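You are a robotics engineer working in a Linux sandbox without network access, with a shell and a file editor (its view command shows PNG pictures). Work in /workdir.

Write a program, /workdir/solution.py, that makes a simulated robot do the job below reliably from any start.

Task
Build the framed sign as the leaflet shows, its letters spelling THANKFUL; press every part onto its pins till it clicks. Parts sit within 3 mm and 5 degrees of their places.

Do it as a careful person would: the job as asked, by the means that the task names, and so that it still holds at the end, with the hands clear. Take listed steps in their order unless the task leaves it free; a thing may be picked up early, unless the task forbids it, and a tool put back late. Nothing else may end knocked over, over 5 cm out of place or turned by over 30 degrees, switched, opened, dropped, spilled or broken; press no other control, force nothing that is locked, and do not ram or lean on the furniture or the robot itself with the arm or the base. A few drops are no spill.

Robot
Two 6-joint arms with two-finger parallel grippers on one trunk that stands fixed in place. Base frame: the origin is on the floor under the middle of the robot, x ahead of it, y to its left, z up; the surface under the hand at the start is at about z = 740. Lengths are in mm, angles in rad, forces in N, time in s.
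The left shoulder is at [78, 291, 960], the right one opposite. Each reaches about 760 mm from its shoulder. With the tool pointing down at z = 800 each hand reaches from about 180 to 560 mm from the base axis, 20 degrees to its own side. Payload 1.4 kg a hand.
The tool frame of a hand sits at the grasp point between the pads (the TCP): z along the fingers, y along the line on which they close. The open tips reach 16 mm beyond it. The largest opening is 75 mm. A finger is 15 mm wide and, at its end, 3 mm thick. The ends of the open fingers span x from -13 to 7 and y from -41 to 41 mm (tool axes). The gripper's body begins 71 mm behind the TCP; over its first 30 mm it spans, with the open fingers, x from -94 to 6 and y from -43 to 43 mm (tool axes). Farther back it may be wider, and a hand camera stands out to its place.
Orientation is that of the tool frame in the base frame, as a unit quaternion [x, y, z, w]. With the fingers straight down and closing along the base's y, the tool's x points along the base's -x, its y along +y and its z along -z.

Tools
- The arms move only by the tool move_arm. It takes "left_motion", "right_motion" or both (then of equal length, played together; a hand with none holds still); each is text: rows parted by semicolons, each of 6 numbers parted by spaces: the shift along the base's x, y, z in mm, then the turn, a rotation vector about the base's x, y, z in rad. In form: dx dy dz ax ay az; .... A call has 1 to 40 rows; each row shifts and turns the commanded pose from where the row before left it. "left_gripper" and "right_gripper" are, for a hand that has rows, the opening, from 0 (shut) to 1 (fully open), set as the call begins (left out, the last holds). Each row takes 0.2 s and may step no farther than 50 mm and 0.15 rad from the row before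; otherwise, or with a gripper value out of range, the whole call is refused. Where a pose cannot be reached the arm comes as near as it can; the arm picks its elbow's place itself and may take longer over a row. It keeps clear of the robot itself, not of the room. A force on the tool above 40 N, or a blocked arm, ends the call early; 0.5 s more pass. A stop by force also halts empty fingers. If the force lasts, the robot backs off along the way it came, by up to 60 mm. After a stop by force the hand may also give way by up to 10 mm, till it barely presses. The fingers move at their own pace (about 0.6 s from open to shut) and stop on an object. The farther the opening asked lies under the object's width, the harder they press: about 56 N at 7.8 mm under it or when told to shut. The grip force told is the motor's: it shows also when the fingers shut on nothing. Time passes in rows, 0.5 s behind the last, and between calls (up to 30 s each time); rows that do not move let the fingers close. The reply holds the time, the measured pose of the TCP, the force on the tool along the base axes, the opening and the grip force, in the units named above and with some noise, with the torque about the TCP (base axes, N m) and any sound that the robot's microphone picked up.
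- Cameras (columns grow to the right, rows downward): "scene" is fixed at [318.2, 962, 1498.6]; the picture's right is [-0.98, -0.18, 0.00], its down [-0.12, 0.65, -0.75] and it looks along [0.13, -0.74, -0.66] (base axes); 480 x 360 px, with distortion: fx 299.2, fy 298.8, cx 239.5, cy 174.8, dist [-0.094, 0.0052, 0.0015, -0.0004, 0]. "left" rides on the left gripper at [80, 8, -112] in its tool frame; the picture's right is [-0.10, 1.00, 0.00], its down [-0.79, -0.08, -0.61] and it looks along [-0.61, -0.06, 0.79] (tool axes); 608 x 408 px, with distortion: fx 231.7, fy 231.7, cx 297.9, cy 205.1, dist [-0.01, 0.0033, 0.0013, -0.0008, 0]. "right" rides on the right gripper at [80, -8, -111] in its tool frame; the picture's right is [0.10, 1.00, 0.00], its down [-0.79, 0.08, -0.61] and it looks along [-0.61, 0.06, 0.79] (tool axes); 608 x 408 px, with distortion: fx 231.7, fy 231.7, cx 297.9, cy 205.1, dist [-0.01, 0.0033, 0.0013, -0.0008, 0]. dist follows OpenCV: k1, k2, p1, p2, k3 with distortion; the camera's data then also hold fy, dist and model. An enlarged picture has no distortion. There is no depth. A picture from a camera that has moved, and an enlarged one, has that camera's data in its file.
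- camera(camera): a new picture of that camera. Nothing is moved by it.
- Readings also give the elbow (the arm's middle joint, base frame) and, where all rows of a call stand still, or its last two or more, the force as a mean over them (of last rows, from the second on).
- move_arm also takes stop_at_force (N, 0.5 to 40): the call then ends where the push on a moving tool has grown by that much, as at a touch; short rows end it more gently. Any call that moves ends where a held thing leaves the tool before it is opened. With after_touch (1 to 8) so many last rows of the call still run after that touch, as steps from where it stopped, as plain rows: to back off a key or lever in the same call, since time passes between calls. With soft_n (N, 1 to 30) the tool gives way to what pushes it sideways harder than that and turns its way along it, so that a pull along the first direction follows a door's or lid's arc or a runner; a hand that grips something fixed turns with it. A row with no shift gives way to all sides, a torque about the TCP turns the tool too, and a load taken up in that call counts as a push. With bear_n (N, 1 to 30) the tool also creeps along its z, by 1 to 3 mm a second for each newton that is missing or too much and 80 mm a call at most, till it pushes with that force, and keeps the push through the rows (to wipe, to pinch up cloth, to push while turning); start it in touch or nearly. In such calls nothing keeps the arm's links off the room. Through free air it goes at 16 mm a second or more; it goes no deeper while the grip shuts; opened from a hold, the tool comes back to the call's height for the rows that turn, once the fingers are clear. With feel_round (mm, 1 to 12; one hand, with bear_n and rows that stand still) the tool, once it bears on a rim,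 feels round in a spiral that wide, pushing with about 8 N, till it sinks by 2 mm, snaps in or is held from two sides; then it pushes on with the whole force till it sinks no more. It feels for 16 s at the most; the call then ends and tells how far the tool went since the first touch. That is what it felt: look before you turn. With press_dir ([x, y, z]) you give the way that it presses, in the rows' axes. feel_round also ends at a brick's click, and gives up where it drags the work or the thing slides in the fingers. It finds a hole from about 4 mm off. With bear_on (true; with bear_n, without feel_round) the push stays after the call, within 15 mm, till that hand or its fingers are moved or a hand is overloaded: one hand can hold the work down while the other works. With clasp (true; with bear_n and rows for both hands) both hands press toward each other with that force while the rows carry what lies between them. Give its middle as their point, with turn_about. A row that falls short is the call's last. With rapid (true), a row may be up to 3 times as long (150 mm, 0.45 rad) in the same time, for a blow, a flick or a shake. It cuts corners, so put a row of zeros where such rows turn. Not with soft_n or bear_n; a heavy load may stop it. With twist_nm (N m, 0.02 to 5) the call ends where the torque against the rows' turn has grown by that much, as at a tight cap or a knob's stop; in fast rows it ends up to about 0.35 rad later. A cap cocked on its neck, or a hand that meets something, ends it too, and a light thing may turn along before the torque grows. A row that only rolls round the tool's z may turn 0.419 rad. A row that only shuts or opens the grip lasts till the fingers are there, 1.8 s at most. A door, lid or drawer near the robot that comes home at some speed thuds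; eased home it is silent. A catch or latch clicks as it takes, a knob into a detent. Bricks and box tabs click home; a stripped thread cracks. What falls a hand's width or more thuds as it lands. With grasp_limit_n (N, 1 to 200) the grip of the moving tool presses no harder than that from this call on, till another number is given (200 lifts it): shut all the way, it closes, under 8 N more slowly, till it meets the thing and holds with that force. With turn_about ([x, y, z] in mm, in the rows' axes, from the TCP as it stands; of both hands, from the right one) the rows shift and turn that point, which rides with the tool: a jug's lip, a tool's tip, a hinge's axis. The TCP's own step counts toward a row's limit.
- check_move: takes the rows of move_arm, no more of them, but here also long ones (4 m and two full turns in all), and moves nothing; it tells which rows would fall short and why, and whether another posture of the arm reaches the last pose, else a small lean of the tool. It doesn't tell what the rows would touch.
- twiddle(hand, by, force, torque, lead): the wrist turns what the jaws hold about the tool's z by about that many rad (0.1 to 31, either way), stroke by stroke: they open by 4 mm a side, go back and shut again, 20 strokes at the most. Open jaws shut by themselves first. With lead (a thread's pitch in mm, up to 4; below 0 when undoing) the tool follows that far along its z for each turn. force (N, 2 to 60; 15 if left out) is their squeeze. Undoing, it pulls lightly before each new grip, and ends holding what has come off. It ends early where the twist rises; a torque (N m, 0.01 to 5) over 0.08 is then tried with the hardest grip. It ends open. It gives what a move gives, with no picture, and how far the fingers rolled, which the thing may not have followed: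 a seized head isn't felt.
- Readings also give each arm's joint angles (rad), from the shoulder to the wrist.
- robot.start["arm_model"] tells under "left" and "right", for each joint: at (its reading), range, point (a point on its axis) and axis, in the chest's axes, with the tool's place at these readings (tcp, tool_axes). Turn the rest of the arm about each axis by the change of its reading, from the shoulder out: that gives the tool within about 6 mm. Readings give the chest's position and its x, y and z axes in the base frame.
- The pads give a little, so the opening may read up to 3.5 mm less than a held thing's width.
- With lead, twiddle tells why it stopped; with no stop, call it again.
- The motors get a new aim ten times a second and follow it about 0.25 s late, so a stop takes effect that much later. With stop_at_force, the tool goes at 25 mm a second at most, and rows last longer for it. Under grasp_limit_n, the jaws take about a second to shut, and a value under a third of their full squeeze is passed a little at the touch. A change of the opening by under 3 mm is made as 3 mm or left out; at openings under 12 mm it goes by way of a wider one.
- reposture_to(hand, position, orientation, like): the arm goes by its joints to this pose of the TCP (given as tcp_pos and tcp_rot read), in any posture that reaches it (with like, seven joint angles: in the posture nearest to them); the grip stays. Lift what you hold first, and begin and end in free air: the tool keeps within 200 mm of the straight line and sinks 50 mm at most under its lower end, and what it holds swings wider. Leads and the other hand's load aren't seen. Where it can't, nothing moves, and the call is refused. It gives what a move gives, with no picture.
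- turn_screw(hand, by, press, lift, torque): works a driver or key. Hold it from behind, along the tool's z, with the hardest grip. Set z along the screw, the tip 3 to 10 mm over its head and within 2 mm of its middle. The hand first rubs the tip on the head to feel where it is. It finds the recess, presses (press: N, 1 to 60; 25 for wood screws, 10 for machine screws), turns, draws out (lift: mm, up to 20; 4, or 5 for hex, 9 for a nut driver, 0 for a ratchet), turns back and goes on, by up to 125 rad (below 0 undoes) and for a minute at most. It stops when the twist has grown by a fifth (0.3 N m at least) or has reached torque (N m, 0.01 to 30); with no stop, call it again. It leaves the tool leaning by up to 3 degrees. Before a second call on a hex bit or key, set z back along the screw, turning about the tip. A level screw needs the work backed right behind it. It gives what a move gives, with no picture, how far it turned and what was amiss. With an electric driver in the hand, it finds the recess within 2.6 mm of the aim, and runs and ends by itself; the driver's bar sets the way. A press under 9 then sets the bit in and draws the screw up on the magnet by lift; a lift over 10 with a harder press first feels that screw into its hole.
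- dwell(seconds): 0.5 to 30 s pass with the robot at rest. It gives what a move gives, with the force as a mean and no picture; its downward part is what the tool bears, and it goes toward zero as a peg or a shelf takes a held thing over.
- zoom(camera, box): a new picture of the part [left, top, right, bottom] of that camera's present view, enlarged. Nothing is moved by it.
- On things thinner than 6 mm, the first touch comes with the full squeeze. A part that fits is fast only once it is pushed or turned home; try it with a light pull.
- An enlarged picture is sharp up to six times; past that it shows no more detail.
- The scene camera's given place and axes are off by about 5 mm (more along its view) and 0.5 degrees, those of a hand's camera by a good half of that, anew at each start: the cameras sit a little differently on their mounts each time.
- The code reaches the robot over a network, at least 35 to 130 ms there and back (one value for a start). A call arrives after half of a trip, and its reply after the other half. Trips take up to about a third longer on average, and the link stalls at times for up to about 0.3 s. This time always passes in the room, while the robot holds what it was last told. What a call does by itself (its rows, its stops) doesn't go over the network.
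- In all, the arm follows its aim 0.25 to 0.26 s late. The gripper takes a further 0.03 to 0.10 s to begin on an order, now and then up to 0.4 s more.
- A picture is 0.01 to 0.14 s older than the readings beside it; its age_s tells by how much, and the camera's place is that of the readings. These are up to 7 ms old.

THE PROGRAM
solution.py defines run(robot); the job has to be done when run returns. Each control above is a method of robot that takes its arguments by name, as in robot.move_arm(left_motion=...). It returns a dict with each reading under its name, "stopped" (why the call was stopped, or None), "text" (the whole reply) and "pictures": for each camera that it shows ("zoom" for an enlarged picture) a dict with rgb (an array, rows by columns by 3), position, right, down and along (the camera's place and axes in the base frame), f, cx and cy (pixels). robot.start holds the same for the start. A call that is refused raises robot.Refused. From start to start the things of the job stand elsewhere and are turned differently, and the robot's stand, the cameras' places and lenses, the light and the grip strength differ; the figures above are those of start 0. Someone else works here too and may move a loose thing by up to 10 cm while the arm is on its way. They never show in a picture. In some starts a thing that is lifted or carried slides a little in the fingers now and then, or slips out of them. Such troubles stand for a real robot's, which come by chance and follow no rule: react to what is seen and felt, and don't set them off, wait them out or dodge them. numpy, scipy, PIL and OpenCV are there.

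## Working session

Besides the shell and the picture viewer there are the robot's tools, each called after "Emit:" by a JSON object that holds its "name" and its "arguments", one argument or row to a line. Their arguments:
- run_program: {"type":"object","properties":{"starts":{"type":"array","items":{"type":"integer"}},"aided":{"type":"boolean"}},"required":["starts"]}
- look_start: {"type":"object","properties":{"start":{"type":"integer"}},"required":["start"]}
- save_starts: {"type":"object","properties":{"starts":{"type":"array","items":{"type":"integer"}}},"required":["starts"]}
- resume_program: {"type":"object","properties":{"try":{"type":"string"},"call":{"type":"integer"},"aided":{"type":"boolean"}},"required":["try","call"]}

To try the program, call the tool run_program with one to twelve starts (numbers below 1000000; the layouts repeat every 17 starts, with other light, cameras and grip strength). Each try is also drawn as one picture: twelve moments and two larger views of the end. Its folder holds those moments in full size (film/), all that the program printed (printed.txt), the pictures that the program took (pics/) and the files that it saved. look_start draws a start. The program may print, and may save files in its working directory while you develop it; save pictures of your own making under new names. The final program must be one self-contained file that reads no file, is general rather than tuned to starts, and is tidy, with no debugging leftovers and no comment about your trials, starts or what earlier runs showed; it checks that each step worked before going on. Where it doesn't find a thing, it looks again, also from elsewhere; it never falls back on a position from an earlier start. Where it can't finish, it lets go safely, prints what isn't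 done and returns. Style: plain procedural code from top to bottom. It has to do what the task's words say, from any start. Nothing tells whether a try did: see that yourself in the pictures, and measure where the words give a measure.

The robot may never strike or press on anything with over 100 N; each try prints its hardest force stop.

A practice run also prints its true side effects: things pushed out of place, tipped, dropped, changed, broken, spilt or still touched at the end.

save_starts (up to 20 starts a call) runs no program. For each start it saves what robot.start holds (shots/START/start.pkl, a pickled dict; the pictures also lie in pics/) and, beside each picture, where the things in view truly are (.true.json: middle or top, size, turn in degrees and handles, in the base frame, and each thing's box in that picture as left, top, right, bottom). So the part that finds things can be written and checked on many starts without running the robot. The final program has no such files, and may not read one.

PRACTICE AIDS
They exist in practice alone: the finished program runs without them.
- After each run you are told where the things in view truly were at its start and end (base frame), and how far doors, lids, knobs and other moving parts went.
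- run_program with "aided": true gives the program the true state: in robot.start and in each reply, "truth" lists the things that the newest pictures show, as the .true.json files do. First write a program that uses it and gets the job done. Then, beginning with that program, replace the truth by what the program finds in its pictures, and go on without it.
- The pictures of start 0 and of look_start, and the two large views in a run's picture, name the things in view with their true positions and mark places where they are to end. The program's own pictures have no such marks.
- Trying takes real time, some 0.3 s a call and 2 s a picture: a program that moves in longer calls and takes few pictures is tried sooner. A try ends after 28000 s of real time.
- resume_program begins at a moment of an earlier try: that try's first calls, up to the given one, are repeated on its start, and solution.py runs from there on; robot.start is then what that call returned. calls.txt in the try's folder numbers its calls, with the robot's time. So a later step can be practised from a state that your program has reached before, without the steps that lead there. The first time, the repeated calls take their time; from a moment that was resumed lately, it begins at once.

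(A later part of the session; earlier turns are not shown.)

Emit:
{"name": "run_program", "arguments": {
  "starts": [0,4,8,9,10,13,14,5]
}}

```text
start 0: the program ran to its end; ended at 257 s after 251 calls; force stops 0; side effects: none; picture: runs/020_start0/film.png
truly, at the start (base frame, mm): sign board middle [358.0, 26.0, 751.0], turned -1.0 degrees; two-pin plank middle [548.0, 325.0, 749.0], turned -97.0 degrees; four-pin plank middle [648.0, 372.0, 749.0], turned -93.0 degrees; word plank middle [640.0, -32.0, 753.0], turned -108.0 degrees; long frame rail middle [437.0, 464.0, 753.0], turned -86.0 degrees; long frame rail middle [309.0, 489.0, 753.0], turned 104.0 degrees; short frame rail middle [549.0, -345.0, 753.0], turned 0.0 degrees; short frame rail middle [717.0, -265.0, 753.0], turned -80.0 degrees; t-shaped letter middle [600.0, -600.0, 745.0], turned -89.0 degrees; h-shaped letter middle [380.0, -345.0, 745.0], turned 124.0 degrees; a-shaped letter middle [439.0, -165.0, 745.0], turned -146.0 degrees; n-shaped letter middle [211.0, -279.0, 745.0], turned 139.0 degrees; k-shaped letter middle [281.0, -133.0, 745.0], turned -164.0 degrees; f-shaped letter middle [323.0, -211.0, 745.0], turned 89.0 degrees; u-shaped letter middle [668.0, -470.0, 745.0], turned -36.0 degrees; l-shaped letter middle [805.0, -347.0, 745.0], turned -86.0 degrees
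truly, at the end (base frame, mm): sign board middle [358.0, 26.0, 751.0], turned -1.0 degrees; two-pin plank middle [548.0, 325.0, 749.0], turned -97.0 degrees; four-pin plank middle [648.0, 372.0, 749.0], turned -93.0 degrees; word plank middle [640.0, -32.0, 753.0], turned -108.0 degrees; long frame rail middle [437.0, 464.0, 753.0], turned -86.0 degrees; long frame rail middle [309.0, 489.0, 753.0], turned 104.0 degrees; short frame rail middle [549.0, -345.0, 753.0], turned 0.0 degrees; short frame rail middle [717.0, -265.0, 753.0], turned -80.0 degrees; t-shaped letter middle [600.0, -600.0, 745.0], turned -89.0 degrees; h-shaped letter middle [380.0, -345.0, 745.0], turned 124.0 degrees; a-shaped letter middle [439.0, -165.0, 745.0], turned -146.0 degrees; n-shaped letter middle [211.0, -279.0, 745.0], turned 139.0 degrees; k-shaped letter middle [281.0, -133.0, 745.0], turned -164.0 degrees; f-shaped letter middle [323.0, -211.0, 745.0], turned 89.0 degrees; u-shaped letter middle [668.0, -470.0, 745.0], turned -36.0 degrees; l-shaped letter middle [805.0, -347.0, 745.0], turned -86.0 degrees
", line 923, in identify
    pictures = close_ups(hand, kind, T)
  File "solution.py", line 841, in close_ups
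    return [shoot(hand, place(T, np.c_[np.clip(s * box[:, 0], 45, None) * s, box[:, 1:]]), border) for s in (-1, 1)]
            ~~~~~^^^^^^^^^^^^^^^^^^^^^^^^^^^^^^^^^^^^^^^^^^^^^^^^^^^^^^^^^^^^^^^^^^^^^^^^^^^^^^^^^
  File "solution.py", line 657, in shoot
    data = listen(robot.zoom(camera=hand, box=box))['pictures']['zoom']
                  ~~~~~~~~~~^^^^^^^^^^^^^^^^^^^^^^
  File "solution.py", line 1886, in f
    if DB['n']>LIMITS[0] or time.time()-DB['t0']>LIMITS[1]:raise Watchdog()
                                                           ^^^^^^^^^^^^^^^^
<run_path>.Watchdog

real 442 s

start 4: the program ran to its end; ended at 227 s after 251 calls; force stops 0; side effects: none; picture: runs/020_start4/film.png
truly, at the start (base frame, mm): sign board middle [514.0, -48.0, 751.0], turned -88.0 degrees; two-pin plank middle [283.0, 355.0, 749.0], turned -93.0 degrees; four-pin plank middle [559.0, 323.0, 749.0], turned -91.0 degrees; word plank middle [670.0, -50.0, 753.0], turned -90.0 degrees; long frame rail middle [397.0, 437.0, 753.0], turned -95.0 degrees; long frame rail middle [470.0, 400.0, 753.0], turned -86.0 degrees; short frame rail middle [560.0, -389.0, 753.0], turned 1.0 degrees; short frame rail middle [742.0, -315.0, 753.0], turned -60.0 degrees; t-shaped letter middle [493.0, -431.0, 745.0], turned -126.0 degrees; h-shaped letter middle [339.0, -644.0, 745.0], turned 67.0 degrees; a-shaped letter middle [319.0, -396.0, 745.0], turned 160.0 degrees; n-shaped letter middle [340.0, -68.0, 745.0], turned -105.0 degrees; k-shaped letter middle [330.0, -218.0, 745.0], turned 80.0 degrees; f-shaped letter middle [402.0, -437.0, 745.0], turned -65.0 degrees; u-shaped letter middle [462.0, -315.0, 745.0], turned 61.0 degrees; l-shaped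 letter middle [310.0, -303.0, 745.0], turned 161.0 degrees
truly, at the end (base frame, mm): sign board middle [514.0, -48.0, 751.0], turned -88.0 degrees; two-pin plank middle [283.0, 355.0, 749.0], turned -93.0 degrees; four-pin plank middle [559.0, 323.0, 749.0], turned -91.0 degrees; word plank middle [670.0, -50.0, 753.0], turned -90.0 degrees; long frame rail middle [397.0, 437.0, 753.0], turned -95.0 degrees; long frame rail middle [470.0, 400.0, 753.0], turned -86.0 degrees; short frame rail middle [560.0, -389.0, 753.0], turned 1.0 degrees; short frame rail middle [742.0, -315.0, 753.0], turned -60.0 degrees; t-shaped letter middle [493.0, -431.0, 745.0], turned -126.0 degrees; h-shaped letter middle [339.0, -644.0, 745.0], turned 67.0 degrees; a-shaped letter middle [319.0, -396.0, 745.0], turned 160.0 degrees; n-shaped letter middle [340.0, -68.0, 745.0], turned -105.0 degrees; k-shaped letter middle [330.0, -218.0, 745.0], turned 80.0 degrees; f-shaped letter middle [402.0, -437.0, 745.0], turned -65.0 degrees; u-shaped letter middle [462.0, -315.0, 745.0], turned 61.0 degrees; l-shaped letter middle [310.0, -303.0, 745.0], turned 161.0 degrees
", line 923, in identify
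    pictures = close_ups(hand, kind, T)
  File "solution.py", line 841, in close_ups
    return [shoot(hand, place(T, np.c_[np.clip(s * box[:, 0], 45, None) * s, box[:, 1:]]), border) for s in (-1, 1)]
            ~~~~~^^^^^^^^^^^^^^^^^^^^^^^^^^^^^^^^^^^^^^^^^^^^^^^^^^^^^^^^^^^^^^^^^^^^^^^^^^^^^^^^^
  File "solution.py", line 657, in shoot
    data = listen(robot.zoom(camera=hand, box=box))['pictures']['zoom']
                  ~~~~~~~~~~^^^^^^^^^^^^^^^^^^^^^^
  File "solution.py", line 1886, in f
    if DB['n']>LIMITS[0] or time.time()-DB['t0']>LIMITS[1]:raise Watchdog()
                                                           ^^^^^^^^^^^^^^^^
<run_path>.Watchdog

real 422 s

start 8: the program ran to its end; ended at 205 s after 251 calls; force stops 0; side effects: none; picture: runs/020_start8/film.png
truly, at the start (base frame, mm): sign board middle [504.0, 19.0, 751.0], turned -92.0 degrees; two-pin plank middle [546.0, 392.0, 749.0], turned -91.0 degrees; four-pin plank middle [743.0, 353.0, 749.0], turned 72.0 degrees; word plank middle [670.0, 0.0, 753.0], turned -90.0 degrees; long frame rail middle [341.0, 505.0, 753.0], turned 117.0 degrees; long frame rail middle [474.0, 425.0, 753.0], turned -84.0 degrees; short frame rail middle [389.0, -354.0, 753.0], turned -91.0 degrees; short frame rail middle [616.0, -338.0, 753.0], turned 0.0 degrees; t-shaped letter middle [348.0, -33.0, 745.0], turned -106.0 degrees; h-shaped letter middle [559.0, -294.0, 745.0], turned 174.0 degrees; a-shaped letter middle [395.0, -435.0, 745.0], turned -28.0 degrees; n-shaped letter middle [430.0, -239.0, 745.0], turned 113.0 degrees; k-shaped letter middle [300.0, -159.0, 745.0], turned 49.0 degrees; f-shaped letter middle [227.0, -235.0, 745.0], turned -92.0 degrees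; u-shaped letter middle [244.0, -313.0, 745.0], turned 22.0 degrees; l-shaped letter middle [587.0, -525.0, 745.0], turned -91.0 degrees
truly, at the end (base frame, mm): sign board middle [504.0, 19.0, 751.0], turned -92.0 degrees; two-pin plank middle [546.0, 392.0, 749.0], turned -91.0 degrees; four-pin plank middle [743.0, 353.0, 749.0], turned 72.0 degrees; word plank middle [670.0, 0.0, 753.0], turned -90.0 degrees; long frame rail middle [341.0, 505.0, 753.0], turned 117.0 degrees; long frame rail middle [474.0, 425.0, 753.0], turned -84.0 degrees; short frame rail middle [389.0, -354.0, 753.0], turned -91.0 degrees; short frame rail middle [616.0, -338.0, 753.0], turned 0.0 degrees; t-shaped letter middle [348.0, -33.0, 745.0], turned -106.0 degrees; h-shaped letter middle [559.0, -294.0, 745.0], turned 174.0 degrees; a-shaped letter middle [395.0, -435.0, 745.0], turned -28.0 degrees; n-shaped letter middle [430.0, -239.0, 745.0], turned 113.0 degrees; k-shaped letter middle [300.0, -159.0, 745.0], turned 49.0 degrees; f-shaped letter middle [227.0, -235.0, 745.0], turned -92.0 degrees; u-shaped letter middle [244.0, -313.0, 745.0], turned 22.0 degrees; l-shaped letter middle [587.0, -525.0, 745.0], turned -91.0 degrees
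if cut_off and area < 2500 else identify(picture, uv[blob])
                                                 ~~~~~~~~^^^^^^^^^^^^^^^^^^^
  File "solution.py", line 910, in identify
    pictures = [shoot(hand, np.c_[xy, np.full(len(xy), TABLE + 5)], 10)]
                ~~~~~^^^^^^^^^^^^^^^^^^^^^^^^^^^^^^^^^^^^^^^^^^^^^^^^^^
  File "solution.py", line 657, in shoot
    data = listen(robot.zoom(camera=hand, box=box))['pictures']['zoom']
                  ~~~~~~~~~~^^^^^^^^^^^^^^^^^^^^^^
  File "solution.py", line 1886, in f
    if DB['n']>LIMITS[0] or time.time()-DB['t0']>LIMITS[1]:raise Watchdog()
                                                           ^^^^^^^^^^^^^^^^
<run_path>.Watchdog

real 412 s

start 9: the program ran to its end; ended at 262 s after 251 calls; force stops 0; side effects: none; picture: runs/020_start9/film.png
truly, at the start (base frame, mm): sign board middle [415.0, -37.0, 751.0], turned -164.0 degrees; two-pin plank middle [508.0, 331.0, 749.0], turned -91.0 degrees; four-pin plank middle [624.0, 291.0, 749.0], turned 89.0 degrees; word plank middle [702.0, -77.0, 753.0], turned -89.0 degrees; long frame rail middle [312.0, 462.0, 753.0], turned 94.0 degrees; long frame rail middle [397.0, 433.0, 753.0], turned -87.0 degrees; short frame rail middle [473.0, -378.0, 753.0], turned 0.0 degrees; short frame rail middle [596.0, -330.0, 753.0], turned 2.0 degrees; t-shaped letter middle [313.0, -448.0, 745.0], turned 70.0 degrees; h-shaped letter middle [527.0, -375.0, 745.0], turned 143.0 degrees; a-shaped letter middle [677.0, -354.0, 745.0], turned -62.0 degrees; n-shaped letter middle [386.0, -356.0, 745.0], turned -111.0 degrees; k-shaped letter middle [534.0, -249.0, 745.0], turned 103.0 degrees; u-shaped letter middle [410.0, -289.0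, 745.0], turned -101.0 degrees; l-shaped letter middle [245.0, -611.0, 745.0], turned -137.0 degrees; olive sprig middle [393.0, 233.0, 745.0], turned 175.0 degrees
truly, at the end (base frame, mm): sign board middle [472.0, -42.0, 751.0], turned -141.0 degrees; two-pin plank middle [508.0, 331.0, 749.0], turned -91.0 degrees; four-pin plank middle [624.0, 291.0, 749.0], turned 89.0 degrees; word plank middle [710.0, -73.0, 753.0], turned -91.0 degrees; long frame rail middle [312.0, 462.0, 753.0], turned 94.0 degrees; long frame rail middle [397.0, 433.0, 753.0], turned -87.0 degrees; short frame rail middle [473.0, -378.0, 753.0], turned 0.0 degrees; short frame rail middle [596.0, -330.0, 753.0], turned 2.0 degrees; t-shaped letter middle [313.0, -448.0, 745.0], turned 70.0 degrees; h-shaped letter middle [527.0, -375.0, 745.0], turned 143.0 degrees; a-shaped letter middle [677.0, -354.0, 745.0], turned -62.0 degrees; n-shaped letter middle [386.0, -356.0, 745.0], turned -111.0 degrees; k-shaped letter middle [534.0, -249.0, 745.0], turned 103.0 degrees; f-shaped letter middle [705.0, -279.0, 745.0], turned 13.0 degrees; u-shaped letter middle [410.0, -289.0, 745.0], turned -101.0 degrees; l-shaped letter middle [245.0, -611.0, 745.0], turned -137.0 degrees
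", line 923, in identify
    pictures = close_ups(hand, kind, T)
  File "solution.py", line 841, in close_ups
    return [shoot(hand, place(T, np.c_[np.clip(s * box[:, 0], 45, None) * s, box[:, 1:]]), border) for s in (-1, 1)]
            ~~~~~^^^^^^^^^^^^^^^^^^^^^^^^^^^^^^^^^^^^^^^^^^^^^^^^^^^^^^^^^^^^^^^^^^^^^^^^^^^^^^^^^
  File "solution.py", line 657, in shoot
    data = listen(robot.zoom(camera=hand, box=box))['pictures']['zoom']
                  ~~~~~~~~~~^^^^^^^^^^^^^^^^^^^^^^
  File "solution.py", line 1886, in f
    if DB['n']>LIMITS[0] or time.time()-DB['t0']>LIMITS[1]:raise Watchdog()
                                                           ^^^^^^^^^^^^^^^^
<run_path>.Watchdog

real 439 s
slide slide slide

start 10: the program ran to its end; ended at 244 s after 251 calls; force stops 0; side effects: none; picture: runs/020_start10/film.png
truly, at the start (base frame, mm): sign board middle [500.0, -100.0, 751.0], turned -90.0 degrees; two-pin plank middle [580.0, 280.0, 749.0], turned -92.0 degrees; four-pin plank middle [772.0, 299.0, 749.0], turned -110.0 degrees; word plank middle [679.0, -88.0, 753.0], turned -83.0 degrees; long frame rail middle [364.0, 372.0, 753.0], turned 98.0 degrees; long frame rail middle [461.0, 353.0, 753.0], turned 98.0 degrees; short frame rail middle [267.0, -161.0, 753.0], turned -140.0 degrees; short frame rail middle [522.0, -429.0, 753.0], turned -2.0 degrees; t-shaped letter middle [454.0, -374.0, 745.0], turned -48.0 degrees; h-shaped letter middle [490.0, -595.0, 745.0], turned -3.0 degrees; a-shaped letter middle [363.0, -660.0, 745.0], turned -67.0 degrees; n-shaped letter middle [587.0, -556.0, 745.0], turned -40.0 degrees; k-shaped letter middle [355.0, -351.0, 745.0], turned -26.0 degrees; f-shaped letter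 middle [238.0, -537.0, 745.0], turned -11.0 degrees; u-shaped letter middle [731.0, -371.0, 745.0], turned -121.0 degrees; l-shaped letter middle [724.0, -440.0, 745.0], turned -73.0 degrees
truly, at the end (base frame, mm): sign board middle [500.0, -100.0, 751.0], turned -90.0 degrees; two-pin plank middle [580.0, 280.0, 749.0], turned -92.0 degrees; four-pin plank middle [772.0, 299.0, 749.0], turned -110.0 degrees; word plank middle [679.0, -88.0, 753.0], turned -83.0 degrees; long frame rail middle [364.0, 372.0, 753.0], turned 98.0 degrees; long frame rail middle [461.0, 353.0, 753.0], turned 98.0 degrees; short frame rail middle [267.0, -161.0, 753.0], turned -140.0 degrees; short frame rail middle [522.0, -429.0, 753.0], turned -2.0 degrees; t-shaped letter middle [454.0, -374.0, 745.0], turned -48.0 degrees; h-shaped letter middle [490.0, -595.0, 745.0], turned -3.0 degrees; a-shaped letter middle [363.0, -660.0, 745.0], turned -67.0 degrees; n-shaped letter middle [587.0, -556.0, 745.0], turned -40.0 degrees; k-shaped letter middle [355.0, -351.0, 745.0], turned -26.0 degrees; f-shaped letter middle [238.0, -537.0, 745.0], turned -11.0 degrees; u-shaped letter middle [731.0, -371.0, 745.0], turned -121.0 degrees; l-shaped letter middle [724.0, -440.0, 745.0], turned -73.0 degrees
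[hand == 'left'])
    ~~~~^^^^^^^^^^^^^^^^^^^^^^^
  File "solution.py", line 601, in park
    travel(hand, around_base(hand, 240, -.9, 950))
    ~~~~~~^^^^^^^^^^^^^^^^^^^^^^^^^^^^^^^^^^^^^^^^
  File "solution.py", line 586, in travel
    reply = send(hand, rows, **options)
  File "solution.py", line 518, in send
    reply = take_readings(listen(robot.move_arm(**{hand + '_motion': rows}, **options)))
                                 ~~~~~~~~~~~~~~^^^^^^^^^^^^^^^^^^^^^^^^^^^^^^^^^^^^^^^
  File "solution.py", line 1886, in f
    if DB['n']>LIMITS[0] or time.time()-DB['t0']>LIMITS[1]:raise Watchdog()
                                                           ^^^^^^^^^^^^^^^^
<run_path>.Watchdog

real 432 s

start 13: the program ran to its end; ended at 275 s after 251 calls; force stops 0; side effects: none; picture: runs/020_start13/film.png
truly, at the start (base frame, mm): sign board middle [370.0, 132.0, 751.0], turned 168.0 degrees; two-pin plank middle [585.0, 520.0, 749.0], turned -91.0 degrees; four-pin plank middle [677.0, 517.0, 749.0], turned 97.0 degrees; word plank middle [635.0, 137.0, 753.0], turned -93.0 degrees; long frame rail middle [412.0, 524.0, 753.0], turned -93.0 degrees; long frame rail middle [318.0, 504.0, 753.0], turned -77.0 degrees; short frame rail middle [545.0, -215.0, 753.0], turned -5.0 degrees; short frame rail middle [596.0, -199.0, 753.0], turned 0.0 degrees; t-shaped letter middle [383.0, -121.0, 745.0], turned -161.0 degrees; h-shaped letter middle [671.0, -209.0, 745.0], turned 0.0 degrees; a-shaped letter middle [474.0, -351.0, 745.0], turned -107.0 degrees; n-shaped letter middle [292.0, -142.0, 745.0], turned 61.0 degrees; k-shaped letter middle [660.0, -483.0, 745.0], turned 110.0 degrees; f-shaped letter middle [720.0, -303.0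, 745.0], turned 99.0 degrees; u-shaped letter middle [423.0, -215.0, 745.0], turned -109.0 degrees; l-shaped letter middle [360.0, -298.0, 745.0], turned -10.0 degrees
truly, at the end (base frame, mm): sign board middle [370.0, 132.0, 751.0], turned 168.0 degrees; two-pin plank middle [585.0, 520.0, 749.0], turned -91.0 degrees; four-pin plank middle [677.0, 517.0, 749.0], turned 97.0 degrees; word plank middle [635.0, 137.0, 753.0], turned -93.0 degrees; long frame rail middle [412.0, 524.0, 753.0], turned -93.0 degrees; long frame rail middle [318.0, 504.0, 753.0], turned -77.0 degrees; short frame rail middle [545.0, -215.0, 753.0], turned -5.0 degrees; short frame rail middle [596.0, -199.0, 753.0], turned 0.0 degrees; t-shaped letter middle [295.0, -272.0, 745.0], turned 73.0 degrees; h-shaped letter middle [671.0, -209.0, 745.0], turned 0.0 degrees; a-shaped letter middle [474.0, -351.0, 745.0], turned -107.0 degrees; n-shaped letter middle [297.0, -339.0, 745.0], turned 157.0 degrees; k-shaped letter middle [660.0, -483.0, 745.0], turned 110.0 degrees; f-shaped letter middle [720.0, -303.0, 745.0], turned 99.0 degrees; u-shaped letter middle [432.0, -217.0, 751.0], turned -110.0 degrees; l-shaped letter middle [360.0, -298.0, 745.0], turned -10.0 degrees
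loud']))
    ~~~~~^^^^^^^^^^^^^^^^^^^^^^^^^^^^^^^^^^^^^^^^^^^^^^^^^^^^^^^^^^^^^^^^^^^^^^^^^^^^^^^^^^^^^^^^^^^^^^
  File "solution.py", line 609, in bring
    return travel(hand, T, **options)
  File "solution.py", line 586, in travel
    reply = send(hand, rows, **options)
  File "solution.py", line 518, in send
    reply = take_readings(listen(robot.move_arm(**{hand + '_motion': rows}, **options)))
                                 ~~~~~~~~~~~~~~^^^^^^^^^^^^^^^^^^^^^^^^^^^^^^^^^^^^^^^
  File "solution.py", line 1886, in f
    if DB['n']>LIMITS[0] or time.time()-DB['t0']>LIMITS[1]:raise Watchdog()
                                                           ^^^^^^^^^^^^^^^^
<run_path>.Watchdog

real 474 s
c:T c:N

start 14: the program ran to its end; ended at 240 s after 251 calls; force stops 0; side effects: none; picture: runs/020_start14/film.png
truly, at the start (base frame, mm): sign board middle [432.0, -5.0, 751.0], turned 8.0 degrees; two-pin plank middle [542.0, 403.0, 749.0], turned -88.0 degrees; four-pin plank middle [638.0, 369.0, 749.0], turned -96.0 degrees; word plank middle [688.0, 6.0, 753.0], turned -91.0 degrees; long frame rail middle [246.0, 506.0, 753.0], turned -107.0 degrees; long frame rail middle [458.0, 342.0, 753.0], turned -95.0 degrees; short frame rail middle [542.0, -290.0, 753.0], turned -11.0 degrees; short frame rail middle [610.0, -348.0, 753.0], turned -1.0 degrees; t-shaped letter middle [729.0, -390.0, 745.0], turned 119.0 degrees; h-shaped letter middle [424.0, -176.0, 745.0], turned 119.0 degrees; a-shaped letter middle [439.0, -416.0, 745.0], turned 176.0 degrees; n-shaped letter middle [418.0, -271.0, 745.0], turned 53.0 degrees; k-shaped letter middle [438.0, -547.0, 745.0], turned -166.0 degrees; f-shaped letter middle [636.0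, -514.0, 745.0], turned -99.0 degrees; u-shaped letter middle [348.0, -191.0, 745.0], turned 167.0 degrees; l-shaped letter middle [770.0, -302.0, 745.0], turned 4.0 degrees
truly, at the end (base frame, mm): sign board middle [432.0, -5.0, 751.0], turned 8.0 degrees; two-pin plank middle [542.0, 403.0, 749.0], turned -88.0 degrees; four-pin plank middle [638.0, 369.0, 749.0], turned -96.0 degrees; word plank middle [688.0, 6.0, 753.0], turned -91.0 degrees; long frame rail middle [246.0, 506.0, 753.0], turned -107.0 degrees; long frame rail middle [458.0, 342.0, 753.0], turned -95.0 degrees; short frame rail middle [542.0, -290.0, 753.0], turned -11.0 degrees; short frame rail middle [610.0, -348.0, 753.0], turned -1.0 degrees; t-shaped letter middle [729.0, -390.0, 745.0], turned 119.0 degrees; h-shaped letter middle [424.0, -176.0, 745.0], turned 119.0 degrees; a-shaped letter middle [439.0, -416.0, 745.0], turned 176.0 degrees; n-shaped letter middle [418.0, -271.0, 745.0], turned 53.0 degrees; k-shaped letter middle [438.0, -547.0, 745.0], turned -166.0 degrees; f-shaped letter middle [636.0, -514.0, 745.0], turned -99.0 degrees; u-shaped letter middle [348.0, -191.0, 745.0], turned 167.0 degrees; l-shaped letter middle [770.0, -302.0, 745.0], turned 4.0 degrees
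nd_missing
    unknown += survey(hand, views)
               ~~~~~~^^^^^^^^^^^^^
  File "solution.py", line 1084, in survey
    picture, blobs = take_stock(hand)
                     ~~~~~~~~~~^^^^^^
  File "solution.py", line 1901, in g
    r=f(*a,**k)
  File "solution.py", line 967, in take_stock
    picture = shoot(hand)
  File "solution.py", line 657, in shoot
    data = listen(robot.zoom(camera=hand, box=box))['pictures']['zoom']
                  ~~~~~~~~~~^^^^^^^^^^^^^^^^^^^^^^
  File "solution.py", line 1886, in f
    if DB['n']>LIMITS[0] or time.time()-DB['t0']>LIMITS[1]:raise Watchdog()
                                                           ^^^^^^^^^^^^^^^^
<run_path>.Watchdog

real 425 s

start 5: the program ran to its end; ended at 241 s after 251 calls; force stops 0; side effects: none; picture: runs/020_start5/film.png
truly, at the start (base frame, mm): sign board middle [500.0, 0.0, 751.0], turned -90.0 degrees; two-pin plank middle [536.0, 424.0, 749.0], turned -92.0 degrees; four-pin plank middle [640.0, 442.0, 749.0], turned -87.0 degrees; word plank middle [691.0, -59.0, 753.0], turned -96.0 degrees; long frame rail middle [460.0, 364.0, 753.0], turned 91.0 degrees; long frame rail middle [310.0, 404.0, 753.0], turned -90.0 degrees; short frame rail middle [683.0, -263.0, 753.0], turned -99.0 degrees; short frame rail middle [392.0, -620.0, 753.0], turned 117.0 degrees; t-shaped letter middle [718.0, -399.0, 745.0], turned -28.0 degrees; h-shaped letter middle [536.0, -465.0, 745.0], turned -119.0 degrees; a-shaped letter middle [390.0, -387.0, 745.0], turned 79.0 degrees; n-shaped letter middle [459.0, -371.0, 745.0], turned -166.0 degrees; k-shaped letter middle [407.0, -263.0, 745.0], turned -12.0 degrees; f-shaped letter middle [322.0, -117.0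, 745.0], turned 106.0 degrees; u-shaped letter middle [312.0, -395.0, 745.0], turned 147.0 degrees; l-shaped letter middle [590.0, -346.0, 745.0], turned -145.0 degrees
truly, at the end (base frame, mm): sign board middle [500.0, 0.0, 751.0], turned -90.0 degrees; two-pin plank middle [536.0, 424.0, 749.0], turned -92.0 degrees; four-pin plank middle [640.0, 442.0, 749.0], turned -87.0 degrees; word plank middle [691.0, -59.0, 753.0], turned -96.0 degrees; long frame rail middle [460.0, 364.0, 753.0], turned 91.0 degrees; long frame rail middle [310.0, 404.0, 753.0], turned -90.0 degrees; short frame rail middle [683.0, -263.0, 753.0], turned -99.0 degrees; short frame rail middle [392.0, -620.0, 753.0], turned 117.0 degrees; t-shaped letter middle [718.0, -399.0, 745.0], turned -28.0 degrees; h-shaped letter middle [536.0, -465.0, 745.0], turned -119.0 degrees; a-shaped letter middle [390.0, -387.0, 745.0], turned 79.0 degrees; n-shaped letter middle [459.0, -371.0, 745.0], turned -166.0 degrees; k-shaped letter middle [407.0, -263.0, 745.0], turned -12.0 degrees; f-shaped letter middle [322.0, -117.0, 745.0], turned 106.0 degrees; u-shaped letter middle [312.0, -395.0, 745.0], turned 147.0 degrees; l-shaped letter middle [590.0, -346.0, 745.0], turned -145.0 degrees
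", line 923, in identify
    pictures = close_ups(hand, kind, T)
  File "solution.py", line 841, in close_ups
    return [shoot(hand, place(T, np.c_[np.clip(s * box[:, 0], 45, None) * s, box[:, 1:]]), border) for s in (-1, 1)]
            ~~~~~^^^^^^^^^^^^^^^^^^^^^^^^^^^^^^^^^^^^^^^^^^^^^^^^^^^^^^^^^^^^^^^^^^^^^^^^^^^^^^^^^
  File "solution.py", line 657, in shoot
    data = listen(robot.zoom(camera=hand, box=box))['pictures']['zoom']
                  ~~~~~~~~~~^^^^^^^^^^^^^^^^^^^^^^
  File "solution.py", line 1886, in f
    if DB['n']>LIMITS[0] or time.time()-DB['t0']>LIMITS[1]:raise Watchdog()
                                                           ^^^^^^^^^^^^^^^^
<run_path>.Watchdog

real 445 s
```

```bash
cd /workdir; ls; wc -l src/*.py dev/*.py; ls runs | tail -30
```

```text
dev
mk.sh
pics
runs
shots
solution.py
src
start0
tmp
    91 src/a_geo.py
   107 src/b_kit.py
    72 src/c_arm.py
   196 src/d_fit.py
   144 src/e_move.py
   175 src/f_see.py
   381 src/g_find.py
   143 src/h_hand.py
   200 src/i_plan.py
   287 src/j_act.py
    76 src/k_run.py
    61 dev/dbg.py
    18 dev/e1.py
    30 dev/e2.py
    10 dev/e3.py
    53 dev/full.py
    85 dev/k0.py
    17 dev/lay.py
    27 dev/m0.py
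    35 dev/m1.py
    44 dev/mock.py
    10 dev/mont.py
    28 dev/replay.py
    10 dev/show.py
    23 dev/stiff.py
    36 dev/t1.py
    10 dev/t2.py
    37 dev/t3.py
    14 dev/t4.py
    89 dev/t5.py
    17 dev/t6.py
   148 dev/v0.py
  2674 total
012_start10
012_start13
012_start4
012_start8
013_start0
014_start0
015_start0
016_start0
017_start0
018_start0
019_start1
019_start11
019_start12
019_start14
019_start15
019_start16
019_start2
019_start3
019_start5
019_start6
019_start7
019_start9
020_start0
020_start10
020_start13
020_start14
020_start4
020_start5
020_start8
020_start9
```

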